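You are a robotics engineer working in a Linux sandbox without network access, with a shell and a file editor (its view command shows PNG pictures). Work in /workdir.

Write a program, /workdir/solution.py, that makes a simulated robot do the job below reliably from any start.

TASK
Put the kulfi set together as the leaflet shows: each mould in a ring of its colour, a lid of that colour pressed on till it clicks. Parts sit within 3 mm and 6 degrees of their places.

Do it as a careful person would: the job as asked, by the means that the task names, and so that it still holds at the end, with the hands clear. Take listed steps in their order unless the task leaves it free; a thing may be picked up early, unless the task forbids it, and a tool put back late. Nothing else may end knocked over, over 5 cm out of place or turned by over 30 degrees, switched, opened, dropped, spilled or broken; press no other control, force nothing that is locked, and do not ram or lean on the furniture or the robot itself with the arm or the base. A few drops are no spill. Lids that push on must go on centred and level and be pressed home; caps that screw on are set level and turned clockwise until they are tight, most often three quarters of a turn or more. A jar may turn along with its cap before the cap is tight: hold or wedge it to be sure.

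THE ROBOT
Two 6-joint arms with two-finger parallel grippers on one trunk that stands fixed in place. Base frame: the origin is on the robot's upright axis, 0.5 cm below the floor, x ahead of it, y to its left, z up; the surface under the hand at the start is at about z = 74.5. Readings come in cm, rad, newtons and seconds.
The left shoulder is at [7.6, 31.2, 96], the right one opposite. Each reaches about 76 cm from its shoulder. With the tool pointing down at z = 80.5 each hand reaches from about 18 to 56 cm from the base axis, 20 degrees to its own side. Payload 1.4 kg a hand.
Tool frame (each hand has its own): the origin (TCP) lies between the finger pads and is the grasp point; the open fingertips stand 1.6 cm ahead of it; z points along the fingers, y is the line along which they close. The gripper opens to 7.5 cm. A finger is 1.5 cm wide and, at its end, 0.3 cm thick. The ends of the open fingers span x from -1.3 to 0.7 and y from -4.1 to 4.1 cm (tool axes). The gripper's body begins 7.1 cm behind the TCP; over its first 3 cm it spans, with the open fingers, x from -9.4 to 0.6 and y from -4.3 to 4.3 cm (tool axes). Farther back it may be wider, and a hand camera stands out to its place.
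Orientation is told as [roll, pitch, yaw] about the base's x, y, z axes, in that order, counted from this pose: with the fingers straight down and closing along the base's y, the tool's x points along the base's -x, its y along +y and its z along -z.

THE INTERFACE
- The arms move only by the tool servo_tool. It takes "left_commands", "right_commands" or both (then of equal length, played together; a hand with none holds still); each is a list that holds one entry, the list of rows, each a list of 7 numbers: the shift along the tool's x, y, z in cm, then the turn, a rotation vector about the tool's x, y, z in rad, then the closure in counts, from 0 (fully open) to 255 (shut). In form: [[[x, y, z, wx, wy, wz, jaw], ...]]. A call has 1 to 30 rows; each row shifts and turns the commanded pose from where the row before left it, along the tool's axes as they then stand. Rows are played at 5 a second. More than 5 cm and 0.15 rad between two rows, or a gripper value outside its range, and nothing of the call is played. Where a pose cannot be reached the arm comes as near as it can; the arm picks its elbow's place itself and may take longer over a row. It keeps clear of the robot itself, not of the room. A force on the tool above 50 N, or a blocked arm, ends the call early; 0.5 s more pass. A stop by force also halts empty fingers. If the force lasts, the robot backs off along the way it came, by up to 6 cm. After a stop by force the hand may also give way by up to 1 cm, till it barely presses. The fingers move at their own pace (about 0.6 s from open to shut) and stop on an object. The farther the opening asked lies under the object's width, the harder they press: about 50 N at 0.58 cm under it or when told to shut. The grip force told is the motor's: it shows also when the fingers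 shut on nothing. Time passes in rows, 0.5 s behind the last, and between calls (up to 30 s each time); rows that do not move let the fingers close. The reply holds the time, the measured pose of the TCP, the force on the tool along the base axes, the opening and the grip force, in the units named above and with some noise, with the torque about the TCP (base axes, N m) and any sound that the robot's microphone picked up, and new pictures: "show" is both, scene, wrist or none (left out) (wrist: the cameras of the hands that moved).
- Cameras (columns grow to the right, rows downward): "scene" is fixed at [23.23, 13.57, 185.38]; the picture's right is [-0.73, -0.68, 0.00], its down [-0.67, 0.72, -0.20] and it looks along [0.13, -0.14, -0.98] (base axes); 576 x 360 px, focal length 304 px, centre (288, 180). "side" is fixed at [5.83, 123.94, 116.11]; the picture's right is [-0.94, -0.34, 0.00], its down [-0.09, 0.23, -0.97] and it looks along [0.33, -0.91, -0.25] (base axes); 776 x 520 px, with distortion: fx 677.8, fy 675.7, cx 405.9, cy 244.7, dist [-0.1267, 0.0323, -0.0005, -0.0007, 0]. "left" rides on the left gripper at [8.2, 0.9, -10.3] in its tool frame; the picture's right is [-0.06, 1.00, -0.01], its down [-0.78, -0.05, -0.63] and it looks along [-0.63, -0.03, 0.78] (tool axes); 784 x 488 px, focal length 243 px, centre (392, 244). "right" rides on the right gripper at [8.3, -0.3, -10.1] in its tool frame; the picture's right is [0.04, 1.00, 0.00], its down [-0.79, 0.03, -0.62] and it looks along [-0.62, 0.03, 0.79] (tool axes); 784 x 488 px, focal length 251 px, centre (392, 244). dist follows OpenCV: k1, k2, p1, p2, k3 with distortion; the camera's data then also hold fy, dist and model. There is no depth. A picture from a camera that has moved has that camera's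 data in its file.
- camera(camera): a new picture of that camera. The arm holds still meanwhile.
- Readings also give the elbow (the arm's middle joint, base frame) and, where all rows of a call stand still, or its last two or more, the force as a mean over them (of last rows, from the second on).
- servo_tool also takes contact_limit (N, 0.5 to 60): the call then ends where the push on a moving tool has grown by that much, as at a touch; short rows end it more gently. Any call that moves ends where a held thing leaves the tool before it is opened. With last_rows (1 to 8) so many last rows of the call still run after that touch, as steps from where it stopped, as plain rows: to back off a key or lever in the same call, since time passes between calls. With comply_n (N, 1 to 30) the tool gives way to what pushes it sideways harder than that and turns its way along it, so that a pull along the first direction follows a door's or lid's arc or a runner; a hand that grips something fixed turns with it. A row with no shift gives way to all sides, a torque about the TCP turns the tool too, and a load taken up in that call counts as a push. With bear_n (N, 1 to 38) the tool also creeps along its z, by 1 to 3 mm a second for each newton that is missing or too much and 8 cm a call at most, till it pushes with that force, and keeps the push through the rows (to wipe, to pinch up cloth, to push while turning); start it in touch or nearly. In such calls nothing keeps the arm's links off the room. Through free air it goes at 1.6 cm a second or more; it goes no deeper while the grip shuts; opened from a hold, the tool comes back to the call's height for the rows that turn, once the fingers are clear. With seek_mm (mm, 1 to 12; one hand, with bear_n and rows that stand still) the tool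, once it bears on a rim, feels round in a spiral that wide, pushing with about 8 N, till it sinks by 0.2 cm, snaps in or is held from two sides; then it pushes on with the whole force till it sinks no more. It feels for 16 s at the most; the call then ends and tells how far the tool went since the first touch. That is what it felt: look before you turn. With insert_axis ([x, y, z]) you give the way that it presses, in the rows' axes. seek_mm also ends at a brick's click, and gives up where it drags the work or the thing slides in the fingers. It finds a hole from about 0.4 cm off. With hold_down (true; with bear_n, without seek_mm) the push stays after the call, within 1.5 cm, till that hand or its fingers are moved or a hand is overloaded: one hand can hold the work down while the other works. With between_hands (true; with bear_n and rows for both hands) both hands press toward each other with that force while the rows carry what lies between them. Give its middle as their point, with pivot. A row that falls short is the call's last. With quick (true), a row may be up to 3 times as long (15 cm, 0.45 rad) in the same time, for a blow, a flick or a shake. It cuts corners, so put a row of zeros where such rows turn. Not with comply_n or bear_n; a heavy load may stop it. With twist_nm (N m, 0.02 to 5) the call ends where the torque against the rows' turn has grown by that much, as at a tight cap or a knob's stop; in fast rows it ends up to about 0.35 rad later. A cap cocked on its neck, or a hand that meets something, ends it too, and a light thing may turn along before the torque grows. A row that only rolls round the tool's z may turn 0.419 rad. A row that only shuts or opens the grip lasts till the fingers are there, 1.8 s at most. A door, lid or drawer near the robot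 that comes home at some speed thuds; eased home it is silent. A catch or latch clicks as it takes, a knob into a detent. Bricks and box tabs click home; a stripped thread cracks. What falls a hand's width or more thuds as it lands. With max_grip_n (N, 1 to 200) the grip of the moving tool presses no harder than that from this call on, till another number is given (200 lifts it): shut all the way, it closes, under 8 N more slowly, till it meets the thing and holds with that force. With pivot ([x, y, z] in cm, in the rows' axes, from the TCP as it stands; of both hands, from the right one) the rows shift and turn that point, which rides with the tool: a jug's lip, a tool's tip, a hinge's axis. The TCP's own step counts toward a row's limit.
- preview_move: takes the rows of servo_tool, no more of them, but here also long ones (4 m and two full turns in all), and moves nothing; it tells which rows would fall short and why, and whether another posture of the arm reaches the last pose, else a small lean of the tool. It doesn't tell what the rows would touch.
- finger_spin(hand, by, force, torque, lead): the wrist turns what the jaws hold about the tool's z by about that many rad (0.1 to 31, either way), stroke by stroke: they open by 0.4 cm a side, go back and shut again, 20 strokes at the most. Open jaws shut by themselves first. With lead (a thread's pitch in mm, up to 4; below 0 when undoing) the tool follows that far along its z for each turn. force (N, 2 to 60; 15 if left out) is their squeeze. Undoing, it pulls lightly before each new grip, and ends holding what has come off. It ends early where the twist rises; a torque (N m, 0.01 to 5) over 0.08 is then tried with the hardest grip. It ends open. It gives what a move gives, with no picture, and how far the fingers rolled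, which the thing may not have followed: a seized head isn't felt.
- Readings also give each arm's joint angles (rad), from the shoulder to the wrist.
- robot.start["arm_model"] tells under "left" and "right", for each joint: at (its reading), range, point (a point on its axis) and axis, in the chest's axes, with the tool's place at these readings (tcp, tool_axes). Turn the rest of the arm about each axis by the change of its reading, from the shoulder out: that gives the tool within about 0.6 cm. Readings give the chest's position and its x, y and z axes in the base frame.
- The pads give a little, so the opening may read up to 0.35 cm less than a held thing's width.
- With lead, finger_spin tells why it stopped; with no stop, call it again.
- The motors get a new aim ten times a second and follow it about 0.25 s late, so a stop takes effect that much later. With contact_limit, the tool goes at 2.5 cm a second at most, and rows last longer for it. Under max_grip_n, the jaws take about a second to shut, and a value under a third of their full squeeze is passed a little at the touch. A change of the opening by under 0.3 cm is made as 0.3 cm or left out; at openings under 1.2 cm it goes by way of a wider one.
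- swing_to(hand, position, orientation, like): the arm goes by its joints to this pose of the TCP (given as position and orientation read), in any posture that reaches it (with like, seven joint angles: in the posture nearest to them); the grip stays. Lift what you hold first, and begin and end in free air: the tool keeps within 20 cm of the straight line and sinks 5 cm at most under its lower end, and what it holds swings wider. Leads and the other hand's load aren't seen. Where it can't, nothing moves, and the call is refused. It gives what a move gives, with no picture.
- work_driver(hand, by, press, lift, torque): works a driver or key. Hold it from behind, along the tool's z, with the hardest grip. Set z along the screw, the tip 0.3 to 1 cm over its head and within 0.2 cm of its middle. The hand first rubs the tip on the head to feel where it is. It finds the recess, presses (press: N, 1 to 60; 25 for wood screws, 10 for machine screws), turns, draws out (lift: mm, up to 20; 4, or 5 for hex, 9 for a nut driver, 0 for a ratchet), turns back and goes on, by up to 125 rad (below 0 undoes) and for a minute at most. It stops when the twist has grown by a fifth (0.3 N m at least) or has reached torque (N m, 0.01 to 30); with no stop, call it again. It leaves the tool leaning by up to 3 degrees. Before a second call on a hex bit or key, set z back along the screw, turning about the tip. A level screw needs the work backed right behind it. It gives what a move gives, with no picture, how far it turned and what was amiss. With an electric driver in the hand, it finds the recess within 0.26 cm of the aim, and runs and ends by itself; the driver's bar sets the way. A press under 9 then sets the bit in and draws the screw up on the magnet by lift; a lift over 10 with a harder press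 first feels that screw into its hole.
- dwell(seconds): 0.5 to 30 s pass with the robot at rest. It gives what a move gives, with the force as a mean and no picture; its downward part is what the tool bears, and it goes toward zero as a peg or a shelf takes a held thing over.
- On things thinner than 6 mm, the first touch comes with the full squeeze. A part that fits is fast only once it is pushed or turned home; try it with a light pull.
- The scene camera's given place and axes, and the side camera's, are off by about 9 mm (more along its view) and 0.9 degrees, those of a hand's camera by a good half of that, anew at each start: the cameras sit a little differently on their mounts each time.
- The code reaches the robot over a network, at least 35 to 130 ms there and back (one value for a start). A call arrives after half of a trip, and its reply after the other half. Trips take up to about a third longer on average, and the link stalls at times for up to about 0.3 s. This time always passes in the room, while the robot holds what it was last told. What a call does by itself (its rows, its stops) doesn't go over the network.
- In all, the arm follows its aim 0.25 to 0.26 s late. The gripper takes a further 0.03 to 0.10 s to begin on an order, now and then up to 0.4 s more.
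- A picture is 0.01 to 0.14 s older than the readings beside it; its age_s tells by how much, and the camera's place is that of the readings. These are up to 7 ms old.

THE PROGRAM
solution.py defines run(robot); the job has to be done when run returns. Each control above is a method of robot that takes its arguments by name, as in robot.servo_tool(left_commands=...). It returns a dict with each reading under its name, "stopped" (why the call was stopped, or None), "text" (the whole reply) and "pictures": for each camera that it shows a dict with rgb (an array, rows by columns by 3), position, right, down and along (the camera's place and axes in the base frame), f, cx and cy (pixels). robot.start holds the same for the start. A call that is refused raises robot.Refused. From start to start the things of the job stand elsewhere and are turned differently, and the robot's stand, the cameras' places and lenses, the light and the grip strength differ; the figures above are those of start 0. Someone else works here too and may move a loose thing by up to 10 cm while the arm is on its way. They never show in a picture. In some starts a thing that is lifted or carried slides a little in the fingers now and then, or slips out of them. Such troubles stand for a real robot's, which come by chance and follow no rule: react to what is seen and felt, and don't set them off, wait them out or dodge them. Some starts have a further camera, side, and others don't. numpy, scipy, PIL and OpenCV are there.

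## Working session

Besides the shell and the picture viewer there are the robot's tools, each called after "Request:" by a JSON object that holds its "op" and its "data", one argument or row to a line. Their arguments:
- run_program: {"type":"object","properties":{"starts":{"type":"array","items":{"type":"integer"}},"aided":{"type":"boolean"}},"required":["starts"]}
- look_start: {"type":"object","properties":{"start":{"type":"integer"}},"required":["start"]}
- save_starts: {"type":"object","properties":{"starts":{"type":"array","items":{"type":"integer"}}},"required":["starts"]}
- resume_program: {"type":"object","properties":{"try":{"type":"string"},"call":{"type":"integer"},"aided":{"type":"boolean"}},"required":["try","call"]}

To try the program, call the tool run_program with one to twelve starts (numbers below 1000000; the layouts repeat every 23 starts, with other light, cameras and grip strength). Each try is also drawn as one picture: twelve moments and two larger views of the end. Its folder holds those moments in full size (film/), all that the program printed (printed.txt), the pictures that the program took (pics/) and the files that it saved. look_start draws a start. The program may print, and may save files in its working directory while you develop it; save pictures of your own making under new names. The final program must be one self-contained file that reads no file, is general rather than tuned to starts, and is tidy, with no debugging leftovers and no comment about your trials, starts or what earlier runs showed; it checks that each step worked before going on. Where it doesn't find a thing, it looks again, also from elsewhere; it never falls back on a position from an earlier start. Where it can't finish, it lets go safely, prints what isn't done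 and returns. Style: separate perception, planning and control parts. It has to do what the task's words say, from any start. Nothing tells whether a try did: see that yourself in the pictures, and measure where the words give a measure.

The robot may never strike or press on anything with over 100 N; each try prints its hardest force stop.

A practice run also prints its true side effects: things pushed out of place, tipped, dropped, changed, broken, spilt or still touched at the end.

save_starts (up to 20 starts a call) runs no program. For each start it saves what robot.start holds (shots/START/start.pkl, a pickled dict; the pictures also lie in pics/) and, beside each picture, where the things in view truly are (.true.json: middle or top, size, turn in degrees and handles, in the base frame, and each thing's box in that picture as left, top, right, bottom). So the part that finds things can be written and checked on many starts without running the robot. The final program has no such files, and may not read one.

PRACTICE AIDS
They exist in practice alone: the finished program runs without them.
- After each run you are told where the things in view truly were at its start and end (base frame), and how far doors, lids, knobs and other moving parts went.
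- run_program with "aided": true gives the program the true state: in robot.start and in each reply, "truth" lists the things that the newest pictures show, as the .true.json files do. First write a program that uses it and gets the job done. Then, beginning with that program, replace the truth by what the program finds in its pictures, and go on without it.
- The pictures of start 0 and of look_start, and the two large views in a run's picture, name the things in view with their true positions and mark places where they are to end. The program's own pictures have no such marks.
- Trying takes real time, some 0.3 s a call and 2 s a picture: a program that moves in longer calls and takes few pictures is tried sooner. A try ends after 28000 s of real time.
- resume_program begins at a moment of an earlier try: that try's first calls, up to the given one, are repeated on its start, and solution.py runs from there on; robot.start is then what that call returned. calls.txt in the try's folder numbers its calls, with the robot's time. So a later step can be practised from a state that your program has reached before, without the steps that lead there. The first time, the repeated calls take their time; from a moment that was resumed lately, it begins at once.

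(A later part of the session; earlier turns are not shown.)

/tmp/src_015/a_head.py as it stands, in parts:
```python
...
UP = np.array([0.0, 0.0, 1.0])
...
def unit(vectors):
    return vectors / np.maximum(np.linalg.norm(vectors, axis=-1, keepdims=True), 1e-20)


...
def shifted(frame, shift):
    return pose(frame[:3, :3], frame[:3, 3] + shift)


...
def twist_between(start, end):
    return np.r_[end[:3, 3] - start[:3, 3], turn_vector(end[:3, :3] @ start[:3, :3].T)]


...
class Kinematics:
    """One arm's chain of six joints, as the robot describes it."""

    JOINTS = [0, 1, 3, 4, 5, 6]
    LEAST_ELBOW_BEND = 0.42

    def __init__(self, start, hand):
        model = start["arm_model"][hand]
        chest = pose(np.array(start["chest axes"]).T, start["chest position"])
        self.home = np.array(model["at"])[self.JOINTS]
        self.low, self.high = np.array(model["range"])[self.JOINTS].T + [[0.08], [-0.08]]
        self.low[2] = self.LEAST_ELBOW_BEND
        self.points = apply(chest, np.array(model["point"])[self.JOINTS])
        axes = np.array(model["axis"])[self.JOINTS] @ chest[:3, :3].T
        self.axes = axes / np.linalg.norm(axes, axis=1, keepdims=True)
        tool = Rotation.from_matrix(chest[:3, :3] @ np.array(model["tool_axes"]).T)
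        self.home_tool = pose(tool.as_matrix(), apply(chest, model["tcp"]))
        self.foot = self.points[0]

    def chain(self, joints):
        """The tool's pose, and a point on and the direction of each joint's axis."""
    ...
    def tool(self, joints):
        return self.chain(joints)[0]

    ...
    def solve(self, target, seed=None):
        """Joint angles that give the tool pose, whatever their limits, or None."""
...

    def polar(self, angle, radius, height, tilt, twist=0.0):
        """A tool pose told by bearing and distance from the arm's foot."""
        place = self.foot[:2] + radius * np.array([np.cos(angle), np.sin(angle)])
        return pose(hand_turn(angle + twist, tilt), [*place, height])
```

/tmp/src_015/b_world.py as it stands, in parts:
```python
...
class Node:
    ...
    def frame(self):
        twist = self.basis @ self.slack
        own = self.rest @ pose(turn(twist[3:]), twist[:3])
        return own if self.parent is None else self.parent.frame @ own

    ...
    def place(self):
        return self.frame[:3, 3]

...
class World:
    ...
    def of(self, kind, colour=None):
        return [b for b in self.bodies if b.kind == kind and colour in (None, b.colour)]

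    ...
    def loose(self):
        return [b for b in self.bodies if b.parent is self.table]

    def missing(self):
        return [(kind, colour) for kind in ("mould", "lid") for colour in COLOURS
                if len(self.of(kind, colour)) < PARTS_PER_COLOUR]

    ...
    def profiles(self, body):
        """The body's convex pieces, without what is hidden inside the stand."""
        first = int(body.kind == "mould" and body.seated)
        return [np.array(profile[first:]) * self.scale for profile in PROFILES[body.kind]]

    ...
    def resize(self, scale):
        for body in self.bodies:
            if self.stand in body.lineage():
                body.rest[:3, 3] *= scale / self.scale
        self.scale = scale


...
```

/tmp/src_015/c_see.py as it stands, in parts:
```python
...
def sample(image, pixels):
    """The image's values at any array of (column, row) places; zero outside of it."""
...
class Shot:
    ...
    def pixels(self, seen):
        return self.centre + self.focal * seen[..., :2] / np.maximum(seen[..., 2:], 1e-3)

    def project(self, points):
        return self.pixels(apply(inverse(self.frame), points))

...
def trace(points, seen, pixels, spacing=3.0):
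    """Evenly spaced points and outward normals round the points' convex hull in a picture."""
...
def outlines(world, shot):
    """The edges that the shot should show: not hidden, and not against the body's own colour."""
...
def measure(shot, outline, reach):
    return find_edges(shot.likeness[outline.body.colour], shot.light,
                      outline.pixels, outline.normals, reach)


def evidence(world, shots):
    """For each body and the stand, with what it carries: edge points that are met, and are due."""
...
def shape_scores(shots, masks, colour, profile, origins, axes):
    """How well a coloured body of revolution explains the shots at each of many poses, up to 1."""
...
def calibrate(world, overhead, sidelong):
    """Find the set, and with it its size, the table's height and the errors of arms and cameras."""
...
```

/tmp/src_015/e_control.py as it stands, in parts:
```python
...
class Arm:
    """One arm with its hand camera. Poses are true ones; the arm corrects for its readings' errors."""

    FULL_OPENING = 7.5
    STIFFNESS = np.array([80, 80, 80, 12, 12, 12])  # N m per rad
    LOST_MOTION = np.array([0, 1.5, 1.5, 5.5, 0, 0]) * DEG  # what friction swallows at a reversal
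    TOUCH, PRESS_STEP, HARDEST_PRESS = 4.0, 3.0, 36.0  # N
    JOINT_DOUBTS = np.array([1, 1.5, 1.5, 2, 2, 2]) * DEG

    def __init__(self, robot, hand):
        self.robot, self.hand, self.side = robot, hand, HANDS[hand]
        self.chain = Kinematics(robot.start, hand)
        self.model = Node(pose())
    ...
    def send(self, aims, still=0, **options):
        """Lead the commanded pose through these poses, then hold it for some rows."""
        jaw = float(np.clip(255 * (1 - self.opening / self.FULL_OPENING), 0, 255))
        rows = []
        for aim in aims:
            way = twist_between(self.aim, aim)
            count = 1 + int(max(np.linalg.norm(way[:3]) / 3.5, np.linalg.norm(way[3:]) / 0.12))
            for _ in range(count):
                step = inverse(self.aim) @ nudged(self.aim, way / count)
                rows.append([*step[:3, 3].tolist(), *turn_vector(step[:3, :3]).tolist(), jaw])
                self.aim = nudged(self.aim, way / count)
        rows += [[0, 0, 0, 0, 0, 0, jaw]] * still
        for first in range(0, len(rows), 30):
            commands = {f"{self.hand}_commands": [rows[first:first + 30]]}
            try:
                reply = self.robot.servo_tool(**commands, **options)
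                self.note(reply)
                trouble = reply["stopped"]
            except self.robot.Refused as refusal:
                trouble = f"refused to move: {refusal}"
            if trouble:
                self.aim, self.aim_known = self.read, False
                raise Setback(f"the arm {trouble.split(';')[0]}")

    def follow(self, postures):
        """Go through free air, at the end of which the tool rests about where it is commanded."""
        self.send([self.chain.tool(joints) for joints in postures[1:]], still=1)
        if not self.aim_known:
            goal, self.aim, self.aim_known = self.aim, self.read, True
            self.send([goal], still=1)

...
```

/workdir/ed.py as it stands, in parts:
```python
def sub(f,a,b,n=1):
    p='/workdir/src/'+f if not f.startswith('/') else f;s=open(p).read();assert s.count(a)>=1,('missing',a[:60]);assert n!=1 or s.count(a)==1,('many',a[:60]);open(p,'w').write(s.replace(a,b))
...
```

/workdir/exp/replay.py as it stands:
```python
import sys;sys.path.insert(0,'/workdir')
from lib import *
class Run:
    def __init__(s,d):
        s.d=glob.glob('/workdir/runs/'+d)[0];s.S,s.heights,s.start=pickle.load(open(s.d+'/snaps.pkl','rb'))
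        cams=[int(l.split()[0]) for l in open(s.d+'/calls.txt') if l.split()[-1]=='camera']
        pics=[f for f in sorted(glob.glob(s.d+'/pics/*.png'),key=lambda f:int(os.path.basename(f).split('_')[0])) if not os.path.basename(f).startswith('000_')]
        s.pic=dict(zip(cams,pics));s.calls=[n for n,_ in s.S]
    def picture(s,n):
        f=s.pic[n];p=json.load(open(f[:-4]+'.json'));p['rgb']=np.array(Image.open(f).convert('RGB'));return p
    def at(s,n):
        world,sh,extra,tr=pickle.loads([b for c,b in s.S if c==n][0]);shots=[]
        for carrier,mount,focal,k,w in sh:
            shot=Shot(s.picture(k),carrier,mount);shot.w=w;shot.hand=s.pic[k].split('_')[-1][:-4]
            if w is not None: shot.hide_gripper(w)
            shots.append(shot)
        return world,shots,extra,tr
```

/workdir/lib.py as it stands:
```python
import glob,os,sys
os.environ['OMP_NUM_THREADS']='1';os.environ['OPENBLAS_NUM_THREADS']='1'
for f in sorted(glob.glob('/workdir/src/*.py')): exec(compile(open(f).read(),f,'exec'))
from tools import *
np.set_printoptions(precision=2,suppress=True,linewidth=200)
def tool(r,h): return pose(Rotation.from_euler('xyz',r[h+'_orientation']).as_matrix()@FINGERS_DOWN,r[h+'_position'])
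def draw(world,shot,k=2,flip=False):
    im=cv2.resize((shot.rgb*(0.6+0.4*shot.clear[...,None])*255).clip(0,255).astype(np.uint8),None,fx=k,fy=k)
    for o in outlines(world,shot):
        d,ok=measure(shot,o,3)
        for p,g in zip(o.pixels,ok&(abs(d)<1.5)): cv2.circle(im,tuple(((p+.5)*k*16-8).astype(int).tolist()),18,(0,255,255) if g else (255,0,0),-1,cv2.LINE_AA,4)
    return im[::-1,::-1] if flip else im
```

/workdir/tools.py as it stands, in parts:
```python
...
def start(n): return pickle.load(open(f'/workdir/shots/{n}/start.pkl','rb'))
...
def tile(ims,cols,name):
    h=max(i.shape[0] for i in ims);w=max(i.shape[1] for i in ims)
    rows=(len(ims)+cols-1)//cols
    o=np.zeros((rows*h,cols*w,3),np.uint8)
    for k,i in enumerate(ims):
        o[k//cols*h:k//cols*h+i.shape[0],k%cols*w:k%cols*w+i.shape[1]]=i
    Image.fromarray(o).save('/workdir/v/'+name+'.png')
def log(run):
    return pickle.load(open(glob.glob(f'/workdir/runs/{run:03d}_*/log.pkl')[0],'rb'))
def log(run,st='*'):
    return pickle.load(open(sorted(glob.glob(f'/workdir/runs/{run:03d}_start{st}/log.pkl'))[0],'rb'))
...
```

```bash
cd /workdir; awk '$1>=196 && $1<=254' runs/015_start8/trace.txt | grep  " mv " | awk '$1<226 || $1>243' | cut -c1-150; cd exp; cat v1.py; python v1.py c 015_start8:200 015_start8:224 015_start8:248 015_start8:254; python - <<'EOF'
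from replay import *
R=Run('015_start8')
for n,b in R.S:
    if 170<n<256:
        tr=pickle.loads(b)[3] or []
        print(n,[(np.round(t['centre'],1).tolist(),t['tilt']) for t in tr if t['name']=='kulfi mould' and np.linalg.norm(np.array(t['centre'][:2])-[53.4,8.3])<2])
EOF
```

```text
 196       mv r 1 [ 55.85 -22.05  80.96] lag [0.19 0.14 0.92] F [2 1 0] w 6.21 dq 0.1 -1.0 -0.4 0.8 0.3 0.9   
 197       mv r 6 [ 55.75 -21.96  80.84] lag [0.09 0.23 0.8 ] F [0 1 1] w 4.1 dq 0.2 -1.0 -0.1 0.6 0.1 0.4   
 198       mv r 8 [ 55.09 -22.07  85.84] lag [-0.57  0.12 -1.2 ] F [-1 -1 -3] w 4.1 dq 0.2 0.8 1.1 -0.5 0.1 0.3   
 199       mv r 21 [48.36  4.03 92.81] lag [ 0.03 -0.09  0.8 ] F [0 0 1] w 4.1 dq -0.0 -0.8 -0.4 0.6 0.3 0.5   
 201       mv r 2 [47.97  4.65 91.08] lag [ 0.19 -0.08  0.8 ] F [2 1 1] w 4.1 dq -0.1 -0.6 -0.7 0.6 0.6 0.4   
 202       mv r 1 [47.69  4.47 89.69] lag [ 0.03 -0.28  0.21] F [2 1 1] w 4.1 dq -0.2 -0.2 -0.2 0.6 0.6 0.3   
 203       mv r 1 [47.95  4.78 89.65] lag [ 0.17 -0.13  0.97] F [1 0 0] w 4.1 dq 0.0 -0.8 -0.6 0.8 0.5 0.3   
 204       mv r 1 [47.75  4.67 88.44] lag [ 0.07 -0.18  0.56] F [-1  0  0] w 4.1 dq -0.0 -0.5 -0.3 0.7 0.5 0.3   
 205       mv r 1 [47.9   4.8  88.39] lag [ 0.16 -0.08  0.95] F [1 1 1] w 4.1 dq 0.0 -0.8 -0.5 0.6 0.5 0.3   
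 206       mv r 1 [47.68  4.62 87.59] lag [ 0.   -0.19  0.57] F [1 0 1] w 4.1 dq 0.0 -0.6 -0.1 0.5 0.5 0.3   
 207       mv r 1 [47.71  4.65 87.52] lag [-0.08 -0.23  0.75] F [-2 -1  0] w 4.1 dq 0.0 -1.1 0.2 0.6 0.6 0.3   
 208       mv r 1 [47.78  4.69 87.18] lag [-0.1  -0.24  0.66] F [-3 -2  1] w 4.1 dq 0.0 -1.1 0.4 0.4 0.6 0.3   
 209       mv r 1 [47.85  4.75 86.98] lag [-0.08 -0.21  0.71] F [-2 -2  0] w 4.1 dq 0.1 -1.1 0.3 0.5 0.6 0.3   
 211       mv r 1 [47.99  4.72 86.34] lag [ 0.14 -0.07  0.87] F [-2 -2  0] w 4.1 dq 0.0 -0.9 -0.3 0.6 0.6 0.4   
 212       mv r 1 [47.61  4.55 85.76] lag [-0.06 -0.08  0.29] F [1 0 0] w 4.1 dq 0.2 -0.3 -0.2 0.6 0.6 0.4   
 213       mv r 1 [47.73  4.68 85.34] lag [-0.03  0.08  0.67] F [1 2 0] w 4.1 dq 0.3 -0.7 -0.1 0.3 0.7 0.5   
 214       mv r 1 [47.72  4.6  84.7 ] lag [-0.02  0.13  0.83] F [1 1 1] w 4.1 dq 0.3 -1.0 0.0 0.3 0.7 0.6   
 215       mv r 1 [47.75  4.58 84.08] lag [0.01 0.17 1.01] F [2 2 0] w 4.1 dq 0.3 -1.1 -0.1 0.5 0.7 0.7   
 216       mv r 1 [47.71  4.49 83.36] lag [-0.    0.14  0.96] F [ 0 -1  1] w 4.1 dq 0.2 -1.2 -0.0 0.4 0.7 0.7   
 217       mv r 1 [47.75  4.52 82.91] lag [0.04 0.17 0.95] F [0 0 1] w 4.1 dq 0.2 -1.0 -0.4 0.6 0.7 0.7   
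 218       mv r 1 [47.78  4.53 82.55] lag [0.07 0.18 0.91] F [-1  0  1] w 4.1 dq 0.2 -1.0 -0.2 0.4 0.7 0.7   
 219       mv r 1 [47.75  4.58 82.38] lag [0.04 0.23 0.99] F [0 0 1] w 4.1 dq 0.4 -0.9 -0.4 0.6 0.7 0.7   
 220       mv r 1 [47.78  4.53 82.08] lag [0.07 0.18 0.94] F [0 0 1] w 4.1 dq 0.2 -1.0 -0.2 0.5 0.7 0.7   
 221       mv r 1 [47.76  4.53 81.85] lag [0.05 0.18 0.96] F [0 0 2] w 4.1 dq 0.2 -1.1 -0.1 0.4 0.7 0.7   
 222       mv r 3 [47.76  4.53 81.85] lag [0.05 0.18 0.96] F [0 0 1] w 5.59 dq 0.2 -1.1 -0.1 0.4 0.7 0.7   
 223       mv r 9 [47.41  4.31 87.32] lag [-0.3  -0.04 -1.57] F [ 1  1 -1] w 5.59 dq 0.2 1.2 1.1 -1.1 0.6 0.6   
 225       mv r 30 [ 34.23 -48.09 109.86] lag [22.79  2.19  1.86] F [ 3 -2  3] w 5.59 dq 38.1 24.2 -23.3 -4.0 -12.1 -13.6   
 244       mv l 1 [44.03 27.   80.21] lag [ 0.21 -0.22  0.6 ] F [-1  0  1] w 6.21 dq 0.3 -0.7 -0.8 1.2 0.0 0.2   
 245       mv l 6 [43.96 27.09 80.  ] lag [ 0.14 -0.13  0.39] F [-1  0  0] w 4.01 dq 0.2 -0.5 -0.1 0.2 -0.0 0.2   
 246       mv l 8 [43.57 27.15 85.91] lag [-0.25 -0.07 -0.7 ] F [ 1  0 -2] w 4.01 dq 0.2 1.0 0.3 -0.2 0.0 0.1   
 247       mv l 27 [56.91  3.41 88.78] lag [-0.03  0.23 -0.38] F [ 2 -1  1] w 4.01 dq -0.5 1.4 -2.0 1.4 -0.6 0.4   
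 249       mv l 6 [57.32  3.36 92.45] lag [ 0.38  0.18 -1.71] F [-1  2  1] w 4.01    
 250       mv l 19 [ 29.69  25.81 103.82] lag [ 0.05 -0.02 -3.18] F [2 0 1] w 4.01 dq -0.5 -2.7 9.6 -7.6 -1.0 -0.8   
 253       mv l 22 [56.68  4.   88.29] lag [-0.23  0.6  -2.78] F [0 0 1] w 4.01 dq -0.4 -4.2 14.5 -10.1 0.3 0.3   
from replay import *
ims=[];crop=sys.argv[1]=='c'
for a in sys.argv[2:]:
    d,n=a.split(':');R=Run(d);world,shots,target,tr=R.at(int(n))
    if not isinstance(target,str): track(world,shots[0],target)
    for shot in shots[:2]:
        im=draw(world,shot,2 if crop else 1,shot.hand!='scene')
        ims.append(im[250:900,434:1134] if crop else im)
tile(ims,2,'a')
174 [([53.4, 8.3, 78.7], 0)]
174 [([53.4, 8.3, 78.7], 0)]
179 [([53.4, 8.3, 78.7], 0)]
187 [([53.4, 8.3, 78.7], 0)]
200 [([53.4, 8.3, 78.7], 0)]
210 [([53.4, 8.3, 78.7], 0)]
224 [([53.4, 8.3, 78.7], 0)]
224 [([53.4, 8.3, 78.7], 0)]
228 [([53.4, 8.3, 78.7], 0)]
236 [([53.4, 8.3, 78.7], 0)]
248 [([53.4, 8.3, 78.7], 0)]
252 [([53.4, 8.3, 78.7], 0)]
254 [([53.5, 8.1, 78.8], 20)]
```

View /workdir/v/a.png

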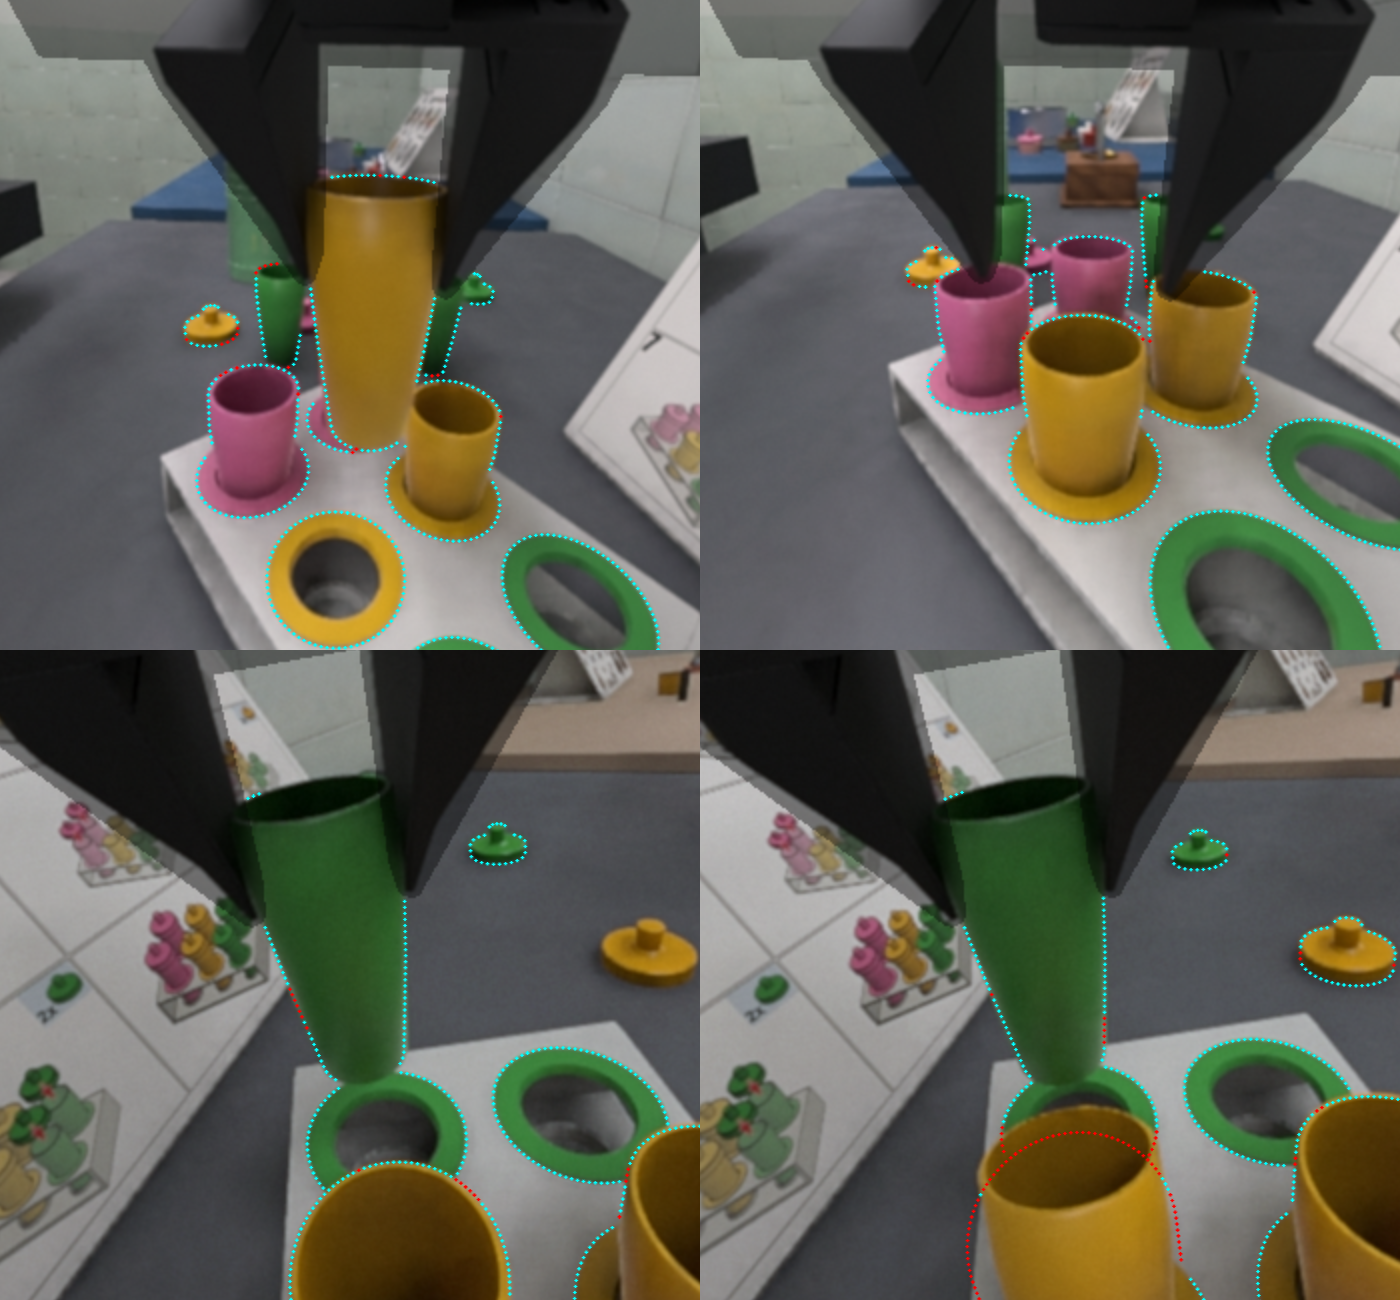

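```bash
cd /workdir; sed -n 245,252p runs/015_start8/calls.txt | cut -c1-400; ls runs/015_start8; for s in 6 8 9 21 12 13; do echo $s; grep " mv " runs/015_start$s/trace.txt | grep -v dq | cut -c1-110; done; cat tools.py; python - <<'EOF'
from lib import *
L=log(8,1)
print(L[3][2]['text']); print(L[3][2].keys())
EOF
```

```text
245 338.2 s servo_tool
246 340.4 s servo_tool
247 346.7 s servo_tool
248 346.8 s camera
249 348.1 s servo_tool
250 352.6 s servo_tool
251 352.6 s camera
252 352.7 s camera
calls.txt
end.json
film
film.png
pics
printed.txt
snaps.pkl
solution.py
trace.txt
6
8
 249       mv l 6 [57.32  3.36 92.45] lag [ 0.38  0.18 -1.71] F [-1  2  1] w 4.01    
 255       mv l 2 [57.21  3.53 89.88] lag [-0.    0.59 -3.15] F [ 4 -1  0] w 4.01    
 348       mv l 2 [52.06 -0.45 90.64] lag [-0.18  0.13 -3.78] F [-3  2 -1] w 4.01    
 349       mv l 1 [51.65 -0.06 89.45] lag [-0.31  0.27 -4.17] F [ 3 -1  1] w 4.01    
9
21
12
 447       mv r 8 [56.46  2.64 94.36] lag [ 0.27 -0.51  0.85] F [-3 -2  0] w 3.84    
13
 573       mv r 7 [ 66.5  -35.44  85.88] lag [0.01 0.18 0.07] F [-2  0 -1] w 1.25    
import pickle,json,glob,numpy as np,cv2
from PIL import Image
def start(n): return pickle.load(open(f'/workdir/shots/{n}/start.pkl','rb'))
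def truth(n):
    out=[]
    for f in sorted(glob.glob(f'/workdir/shots/{n}/pics/*.true.json'),key=lambda f:'scene' not in f):
        for t in json.load(open(f))['things']:
            if not any(o['name']==t['name'] and o['centre']==t['centre'] for o in out): out.append(t)
    return out
def tile(ims,cols,name):
    h=max(i.shape[0] for i in ims);w=max(i.shape[1] for i in ims)
    rows=(len(ims)+cols-1)//cols
    o=np.zeros((rows*h,cols*w,3),np.uint8)
    for k,i in enumerate(ims):
        o[k//cols*h:k//cols*h+i.shape[0],k%cols*w:k%cols*w+i.shape[1]]=i
    Image.fromarray(o).save('/workdir/v/'+name+'.png')
def log(run):
    return pickle.load(open(glob.glob(f'/workdir/runs/{run:03d}_*/log.pkl')[0],'rb'))
def log(run,st='*'):
    return pickle.load(open(sorted(glob.glob(f'/workdir/runs/{run:03d}_start{st}/log.pkl'))[0],'rb'))
def plot(series,w=520,h=300,title='',line=True):
    im=np.full((h,w,3),255,np.uint8);A=np.concatenate([np.c_[x,y] for x,y in series]);lo,hi=A.min(0),A.max(0)
    f=lambda P:(((P-lo)/(hi-lo+1e-9))*[w-20,-(h-30)]+[10,h-10]).astype(np.int32)
    z=f(np.zeros(2));cv2.line(im,(0,int(z[1])),(w,int(z[1])),(200,200,200));cv2.line(im,(int(z[0]),0),(int(z[0]),h),(200,200,200))
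    for (x,y),c in zip(series,[(220,0,0),(0,0,220),(0,150,0),(200,120,0),(120,0,160),(0,0,0)]):
        P=f(np.c_[x,y])
        if line:cv2.polylines(im,[P],False,c,1,cv2.LINE_AA)
        for p in P:cv2.circle(im,tuple(map(int,p)),2,c,-1)
    cv2.putText(im,title+' x%.3g..%.3g y%.3g..%.3g'%(lo[0],hi[0],lo[1],hi[1]),(5,14),0,.45,(0,0,0));im[0]=0;im[:,0]=0
    return im
taken
dict_keys(['stopped', 'text', 'taken', 'truth', 'pictures'])
```

```bash
cd /workdir; python - <<'EOF'
import re,glob,numpy as np
L=[]
for f in glob.glob('runs/015_*/trace.txt'):
    if 'start8' in f: continue
    T=[l for l in open(f) if ' mv ' in l]
    for l in T:
        w=l.split();n=int(w[3])
        if 11<=n<30:
            lag=np.array(re.findall(r'lag \[([^\]]*)\]',l)[0].split(),float);L.append((np.linalg.norm(lag),f[5:16],l[:100]))
L.sort()
print(np.percentile([x[0] for x in L],[10,50,90,99]));[print(x) for x in L[-6:]]
from lib import *
S=start(0);K=Kinematics(S,'left');print(np.array(S['arm_model']['left']['range']),K.points,K.home)
for e in (-.2,-.1,0,.05,.1,.15,.2,.3,.42):
    q=K.home.copy();q[2]=e;P=K.chain(q)[1];print(e,np.linalg.norm(P[3]-P[1]))
EOF
```

```text
[0.25115715 0.60373835 0.98381635 1.13249011]
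(np.float64(1.074523150053083), '015_start13', '  45       mv r 23 [50.51  7.95 93.6 ] lag [-0.01 -0.27  1.04] F [0 0 0] w 4.06 dq -0.2 -0.7 -1.0 1.')
(np.float64(1.0791200118615167), '015_start9/', ' 403       mv l 16 [35.5  -7.41 83.81] lag [ 0.38 -0.2   0.99] F [0 1 1] w 3.72 dq -0.4 -0.4 -1.6 1.')
(np.float64(1.1075197515168749), '015_start6/', ' 514       mv r 21 [52.34 -2.13 92.27] lag [-0.36 -0.19  1.03] F [-1 -1  1] w 1.29 dq 0.0 -1.8 1.0 0')
(np.float64(1.123432240947357), '015_start6/', ' 352       mv r 11 [ 66.09 -34.58  84.15] lag [-0.16 -0.22  1.09] F [0 0 1] w 3.57 dq -0.2 -1.5 0.6 ')
(np.float64(1.13758516164725), '015_start12', ' 567       mv r 19 [47.72 -4.42 93.52] lag [-0.21 -0.2   1.1 ] F [0 0 0] w 1.46 dq -0.2 -1.4 0.0 0.9')
(np.float64(1.15316954521007), '015_start9/', ' 473       mv r 24 [43.4   7.83 92.36] lag [ 0.   -0.23  1.13] F [0 1 1] w 1.33 dq -0.2 -1.7 0.7 0.1')
[[-2.58  3.02]
 [-1.54  2.06]
 [ 0.    0.  ]
 [ 0.03  3.05]
 [-1.54  1.54]
 [ 0.03  3.11]
 [-2.06  2.06]] [[  6.    30.01  91.9 ]
 [  7.63  31.17  95.99]
 [  9.45  32.46 122.3 ]
 [ 30.    47.05 121.29]
 [ 33.2   49.34 113.88]
 [ 29.98  47.04 110.36]] [-0.62  0.08  1.77  1.29  1.57 -0.62]
-0.2 50.38020972793021
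-0.1 50.88027956349474
0 51.253246139378035
0.05 51.39176140310888
0.1 51.49817569332204
0.15 51.57242239807337
0.2 51.61445504181879
0.3 51.60179308494732
0.42 51.41646357163583
```

```bash
cd /workdir; python - <<'EOF'
from ed import *
sub('a_head.py','''    def polar(self''','''    def nearest(self, target, seed):
        """Joint angles for the tool pose, drawn in by as much as the arm is too short for it."""
        points = self.chain(seed)[1]
        inward, bent = unit(points[1] - points[3]), np.maximum(seed, [-9, -9, 0.7, -9, -9, -9])
        low, high = self.low - 0.7 * self.RESERVE, self.high + 0.7 * self.RESERVE
        for pull in np.arange(0, 8, 0.1):
            joints = self.solve(shifted(target, pull * inward), bent)
            if joints is not None and joints[2] > low[2]:
                return np.clip(joints, low, high)
        return seed

    def polar(self''')
sub('a_head.py','''    LEAST_ELBOW_BEND = 0.42
''','''    RESERVE, LEAST_ELBOW_BEND = 0.08, 0.42
''')
sub('a_head.py','''        self.low, self.high = np.array(model["range"])[self.JOINTS].T + [[0.08], [-0.08]]
''','''        low, high = np.array(model["range"])[self.JOINTS].T
        self.low, self.high = low + self.RESERVE, high - self.RESERVE
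''')
sub('e_control.py','''        """Lead the commanded pose through these poses, then hold it for some rows."""
        jaw = float(np.clip(255 * (1 - self.opening / self.FULL_OPENING), 0, 255))
        rows = []
        for aim in aims:
            way = twist_between(self.aim, aim)
''','''        """Lead the commanded pose through these poses, then hold it for some rows.

        Rows are relative, so none may fall short, or the commanded pose would no longer be known.
        """
        jaw = float(np.clip(255 * (1 - self.opening / self.FULL_OPENING), 0, 255))
        rows, joints = [], self.joints
        for aim in aims:
            joints = self.chain.nearest(aim, joints)
            way = twist_between(self.aim, self.chain.tool(joints))
''')
sub('e_control.py','''        if not self.aim_known:
            goal''','''        if not self.aim_known or np.linalg.norm((self.aim - self.read)[:3, 3]) > self.MOST_LAG:
            goal''')
sub('e_control.py','''    FULL_OPENING = 7.5
''','''    FULL_OPENING, MOST_LAG = 7.5, 2.0
''')
EOF
cd exp; cat > e1.py <<'EOF'
from replay import *
for d in sorted(sum([glob.glob('/workdir/runs/'+a) for a in sys.argv[1:]],[])):
    R=Run(d.split('/')[-1]);W,shots,_,tr=R.at(R.calls[0])
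    ok=calibrate(W,shots[0],shots[1:])
    E=[evidence(W,[s]) for s in shots];A=evidence(W,shots)
    print(d.split('/')[-1],ok,W.missing(),' '.join('%d/%d'%tuple(e[W.stand]) for e in E),'worst part %.2f'%min(A[b][0]/A[b][1] for b in W.loose()),flush=True)
EOF
(python e1.py '013*' '014*' > /tmp/a0 2>&1 & python e1.py '015*' >/tmp/a1 2>&1; wait); cat /tmp/a0 /tmp/a1
```

```text
013_start15 True [] 130/132 124/133 230/230 144/146 194/198 97/108 301/301 107/123 189/189 worst part 0.71
013_start2 True [] 69/105 207/207 146/146 224/224 272/272 173/187 14/14 206/217 225/225 worst part 0.82
013_start21 True [] 121/124 132/147 298/298 157/163 229/229 132/149 262/262 152/156 252/256 worst part 0.59
013_start4 True [] 159/160 146/148 297/297 157/157 197/197 142/161 131/131 146/154 248/248 worst part 0.71
013_start5 True [] 141/142 206/209 109/109 238/238 314/314 125/147 108/108 159/164 295/296 worst part 0.83
013_start8 True [] 143/143 146/163 321/321 161/165 215/215 79/124 243/243 113/139 215/221 worst part 0.67
014_start15 True [] 130/132 123/133 234/234 142/146 195/197 98/108 299/299 106/123 188/188 worst part 0.72
014_start21 True [] 120/124 132/146 299/299 154/161 229/229 133/149 256/256 151/156 251/256 worst part 0.58
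014_start6 True [] 128/129 166/182 114/114 176/179 253/253 117/145 235/235 144/152 231/231 worst part 0.75
014_start7 True [] 126/129 133/144 295/295 147/149 187/187 107/125 249/258 124/133 193/200 worst part 0.67
014_start8 True [] 144/144 150/163 326/326 159/165 216/216 80/123 249/249 116/140 217/221 worst part 0.64
014_start9 True [] 143/143 145/166 251/251 158/165 214/214 153/190 76/76 171/187 301/301 worst part 0.70
015_start12 True [] 141/143 131/161 291/291 158/166 229/229 66/144 261/261 149/154 218/223 worst part 0.74
015_start13 True [] 149/150 145/167 194/194 142/153 209/210 116/140 219/219 136/147 225/228 worst part 0.74
015_start21 True [] 121/124 132/147 298/298 157/163 232/232 132/149 267/267 152/157 251/256 worst part 0.59
015_start6 True [] 127/129 169/182 125/125 177/178 252/252 121/145 249/249 140/152 231/231 worst part 0.77
015_start8 True [] 144/144 151/164 325/325 161/165 216/216 83/123 258/258 114/139 215/221 worst part 0.64
015_start9 True [] 143/143 140/165 245/245 158/165 214/214 153/190 76/76 173/187 305/305 worst part 0.67
```

```bash
cd /workdir/exp; cat > e2.py <<'EOF'
from replay import *
for d in sorted(sum([glob.glob('/workdir/runs/'+a) for a in sys.argv[1:]],[])):
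    R=Run(d.split('/')[-1]);W,shots,_,tr=R.at(R.calls[0])
    ok=calibrate(W,shots[0],shots[1:])
    E=[evidence(W,[s]) for s in shots];A=evidence(W,shots)
    sc=lambda b:shape_scores(shots,[s.clear for s in shots],b.colour,W.profiles(b)[0],b.frame[None,:3,3],UP)[0]
    print(d.split('/')[-1],'scores',np.sort([sc(b) for b in W.loose()])[:4])
    for b in sorted(W.loose(),key=lambda b:A[b][0]/A[b][1])[:2]: print('   ',b,b.place[:2],'%.2f'%sc(b),' '.join('%d/%d'%tuple(e[b]) for e in E))
    if 'start21' in d: tile([draw(W,s,1,s.hand!='scene') for s in (shots[1],shots[3],shots[5],shots[8])],2,'a')
EOF
(python e2.py '015*21' '015*8' '014*7' > /tmp/a0 2>&1 & python e2.py '015*9' '015*12' '013*4' >/tmp/a1 2>&1; wait); cat /tmp/a0 /tmp/a1
```

```text
014_start7 scores [0.84 0.86 0.87 0.89]
    yellow lid [60.1  47.23] 0.95 15/15 9/16 16/27 9/21 10/20 8/8 0/0 10/18 29/33
    yellow lid [ 42.53 -11.87] 0.96 20/20 29/32 0/0 16/25 29/42 10/23 0/0 20/28 27/40
015_start21 scores [0.59 0.75 0.81 0.83]
    yellow mould [72.99 20.53] 0.59 20/20 0/0 32/32 25/25 27/27 1/24 2/42 6/24 20/32
    yellow lid [ 51.13 -18.96] 0.96 17/17 14/20 30/30 7/17 14/28 8/16 26/41 12/19 19/28
015_start8 scores [0.65 0.71 0.74 0.76]
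    yellow lid [37.95 31.61] 0.94 21/21 17/32 0/0 27/44 23/32 17/29 0/0 16/30 3/5
    yellow lid [ 44.32 -11.48] 0.83 20/20 25/33 0/0 12/27 28/46 5/14 0/0 7/11 23/27
013_start4 scores [0.74 0.83 0.84 0.85]
    pink lid [ 62.85 -25.2 ] 0.74 18/23 10/10 3/3 14/15 23/25 4/16 22/29 9/18 9/19
    yellow lid [ 46.65 -17.68] 0.87 18/23 17/18 0/0 10/12 28/33 11/23 27/30 17/28 25/37
015_start12 scores [0.58 0.6  0.7  0.8 ]
    yellow mould [40.7  22.15] 0.60 18/22 49/51 0/0 48/59 47/63 0/53 0/0 53/54 37/40
    pink lid [ 45.54 -33.15] 0.70 15/19 13/13 0/0 6/7 14/15 0/22 37/47 25/30 22/25
015_start9 scores [0.67 0.7  0.73 0.81]
    yellow lid [44.89 40.6 ] 0.89 24/24 13/23 31/39 19/33 12/24 0/0 0/0 6/13 0/0
    yellow lid [38.27 28.14] 0.95 23/23 14/28 0/0 27/39 27/42 0/0 0/0 28/37 0/0
```

View /workdir/v/a.png

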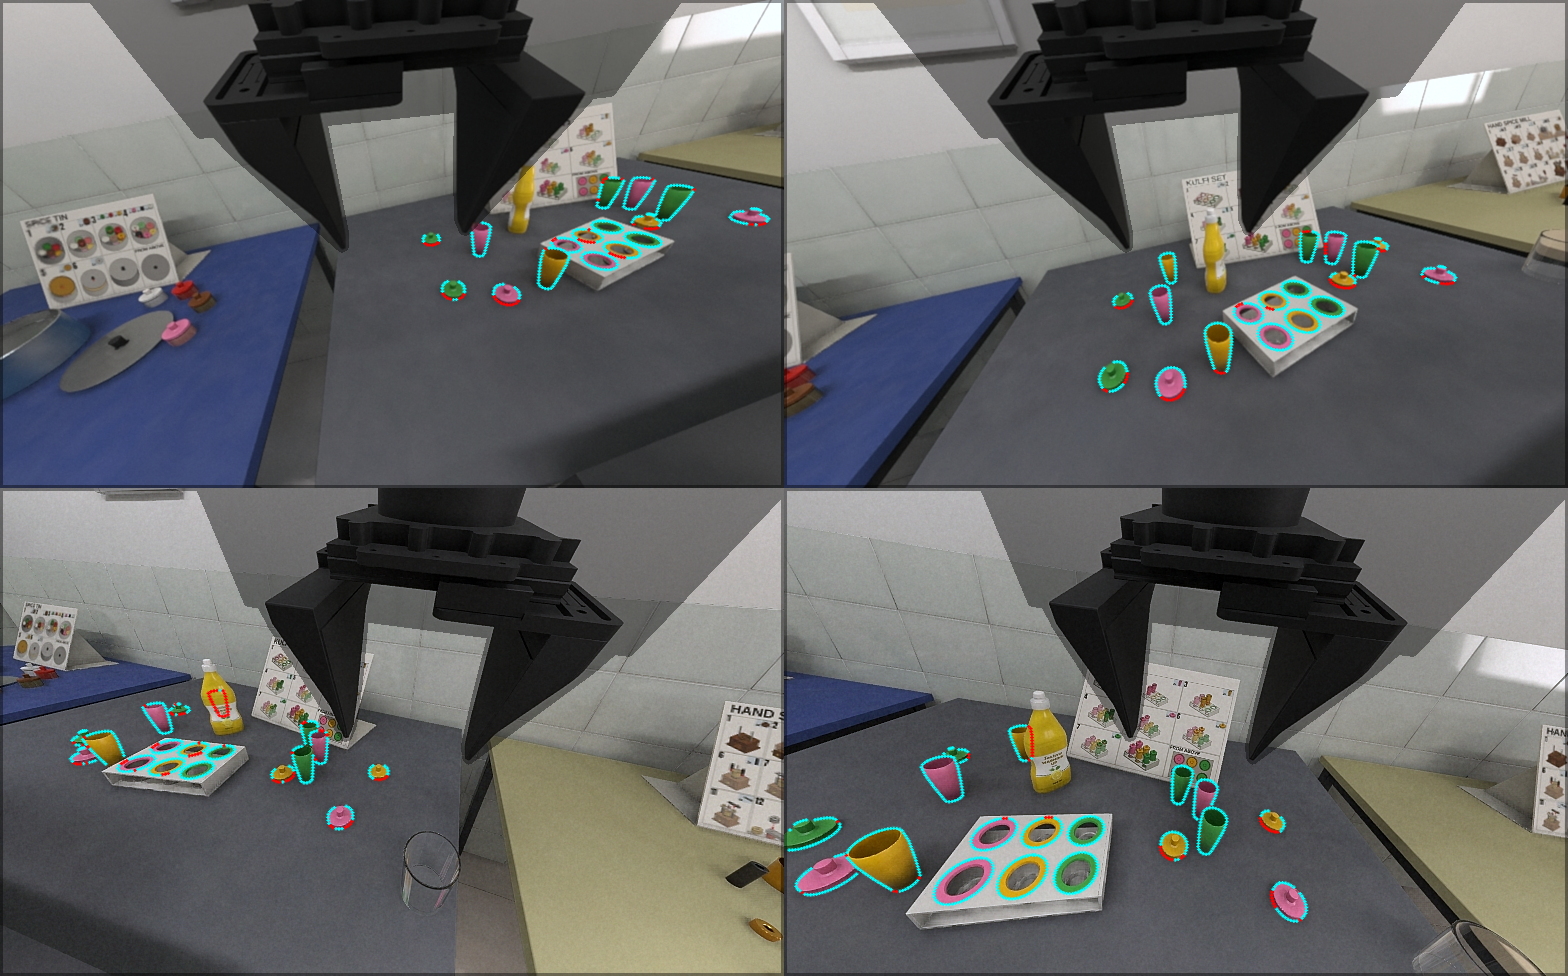

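```bash
cd /workdir/exp; cat > e3.py <<'EOF'
from replay import *
R=Run('015_start21');W,shots,_,tr=R.at(R.calls[0]);calibrate(W,shots[0],shots[1:]);ims=[]
for s in (shots[1],shots[3],shots[8]):
    O=outlines(W,s)
    for b in W.of('lid'):
        c=s.project(b.centre).round().astype(int)
        if not(25<c[0]<759 and 25<c[1]<463):continue
        k=8;im=cv2.resize((s.rgb[c[1]-20:c[1]+20,c[0]-20:c[0]+20]*255).clip(0,255).astype(np.uint8),None,fx=k,fy=k,interpolation=cv2.INTER_NEAREST)
        for o in O:
            if o.body is b:
                d,ok=measure(s,o,3)
                for p,n,x,g in zip(o.pixels,o.normals,d,ok):
                    f=lambda p:tuple(((p-c+20.5)*k).astype(int).tolist())
                    cv2.circle(im,f(p),2,(0,255,255) if g else (255,0,0),-1);cv2.line(im,f(p),f(p+n*x),(255,255,255))
        ims.append(im[::-1,::-1])
tile(ims[:15],5,'a')
EOF
python e3.py
```

```text
(no output)
```

View /workdir/v/a.png

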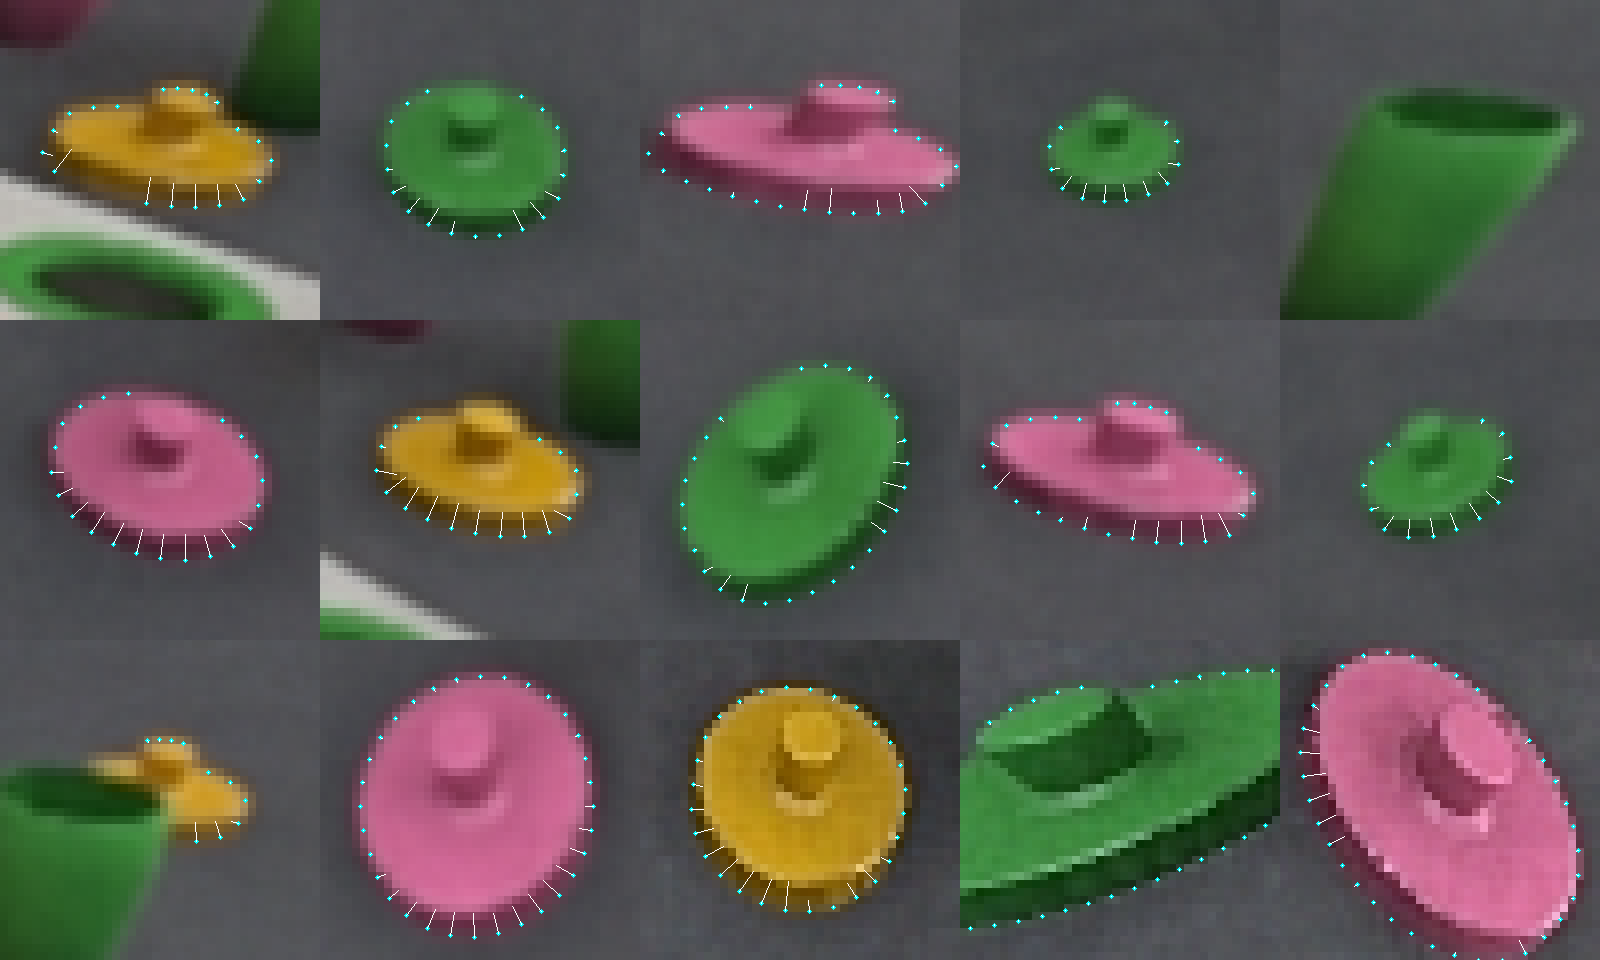

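```bash
cd /workdir/exp; cat > e4.py <<'EOF'
from replay import *
import lib
def fe(likeness, rgb, pixels, normals, reach,half=2.5,it=2):
    steps = np.arange(-reach - 3, reach + 3.01, 0.5)
    lines = sample(likeness, pixels[:, None] + steps[:, None] * normals[:, None])
    kernel = np.float32([[1, 1, 1, 1, 1, 0.5, 0, -0.5, -1, -1, -1, -1, -1]]) / 5.5
    drops, steps = cv2.filter2D(lines, -1, kernel)[:, 6:-6], steps[6:-6]
    best = np.argmax(drops * (1 - 0.4 * (steps / reach) ** 2), axis=1)
    offsets, found = steps[best], drops[np.arange(len(best)), best] > 0.5;c=offsets
    fine = np.arange(-half, half+.01, 0.25)
    for _ in range(it):
        lines = sample(rgb, pixels[:, None] + (offsets[:, None] + fine)[..., None] * normals[:, None])
        contrast = lines[:, :3].mean(1) - lines[:, -3:].mean(1)
        slope = np.maximum(np.einsum("nkc,nc->nk", -np.diff(lines, axis=1), contrast), 0) ** 2
        offsets = offsets + slope @ (fine[1:] - 0.125) / (slope.sum(1) + 1e-20)
    return c,offsets, found
D=[]
for d in ('015_start21','015_start8','015_start12'):
    R=Run(d);W,shots,_,tr=R.at(R.calls[0]);calibrate(W,shots[0],shots[1:])
    for s in shots[1:]:
        for o in outlines(W,s):
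            c,r,f=fe(s.likeness[o.body.colour],s.light,o.pixels,o.normals,3);D+=list(zip(c[f],r[f]))
D=np.array(D);j=D[:,1]-D[:,0]
for lo in np.arange(-4,1,.5):
    m=(j>=lo)&(j<lo+.5)
    if m.sum(): print('jump %.1f n %d coarse %.2f+-%.2f refined %.2f+-%.2f'%(lo,m.sum(),np.median(D[m,0]),D[m,0].std(),np.median(D[m,1]),D[m,1].std()))
EOF
python e4.py
```

```text
jump -4.0 n 1 coarse 0.50+-0.00 refined -3.05+-0.00
jump -3.5 n 141 coarse 0.00+-0.56 refined -3.21+-0.53
jump -3.0 n 206 coarse 0.00+-0.54 refined -2.83+-0.56
jump -2.5 n 201 coarse 0.00+-0.65 refined -2.30+-0.66
jump -2.0 n 306 coarse 0.50+-0.74 refined -1.15+-0.78
jump -1.5 n 575 coarse 1.00+-0.59 refined -0.38+-0.60
jump -1.0 n 1206 coarse 0.50+-0.43 refined -0.21+-0.42
jump -0.5 n 2247 coarse 0.00+-0.37 refined -0.08+-0.35
jump 0.0 n 3235 coarse 0.00+-0.32 refined 0.05+-0.27
jump 0.5 n 2494 coarse -0.50+-0.30 refined 0.11+-0.27
```

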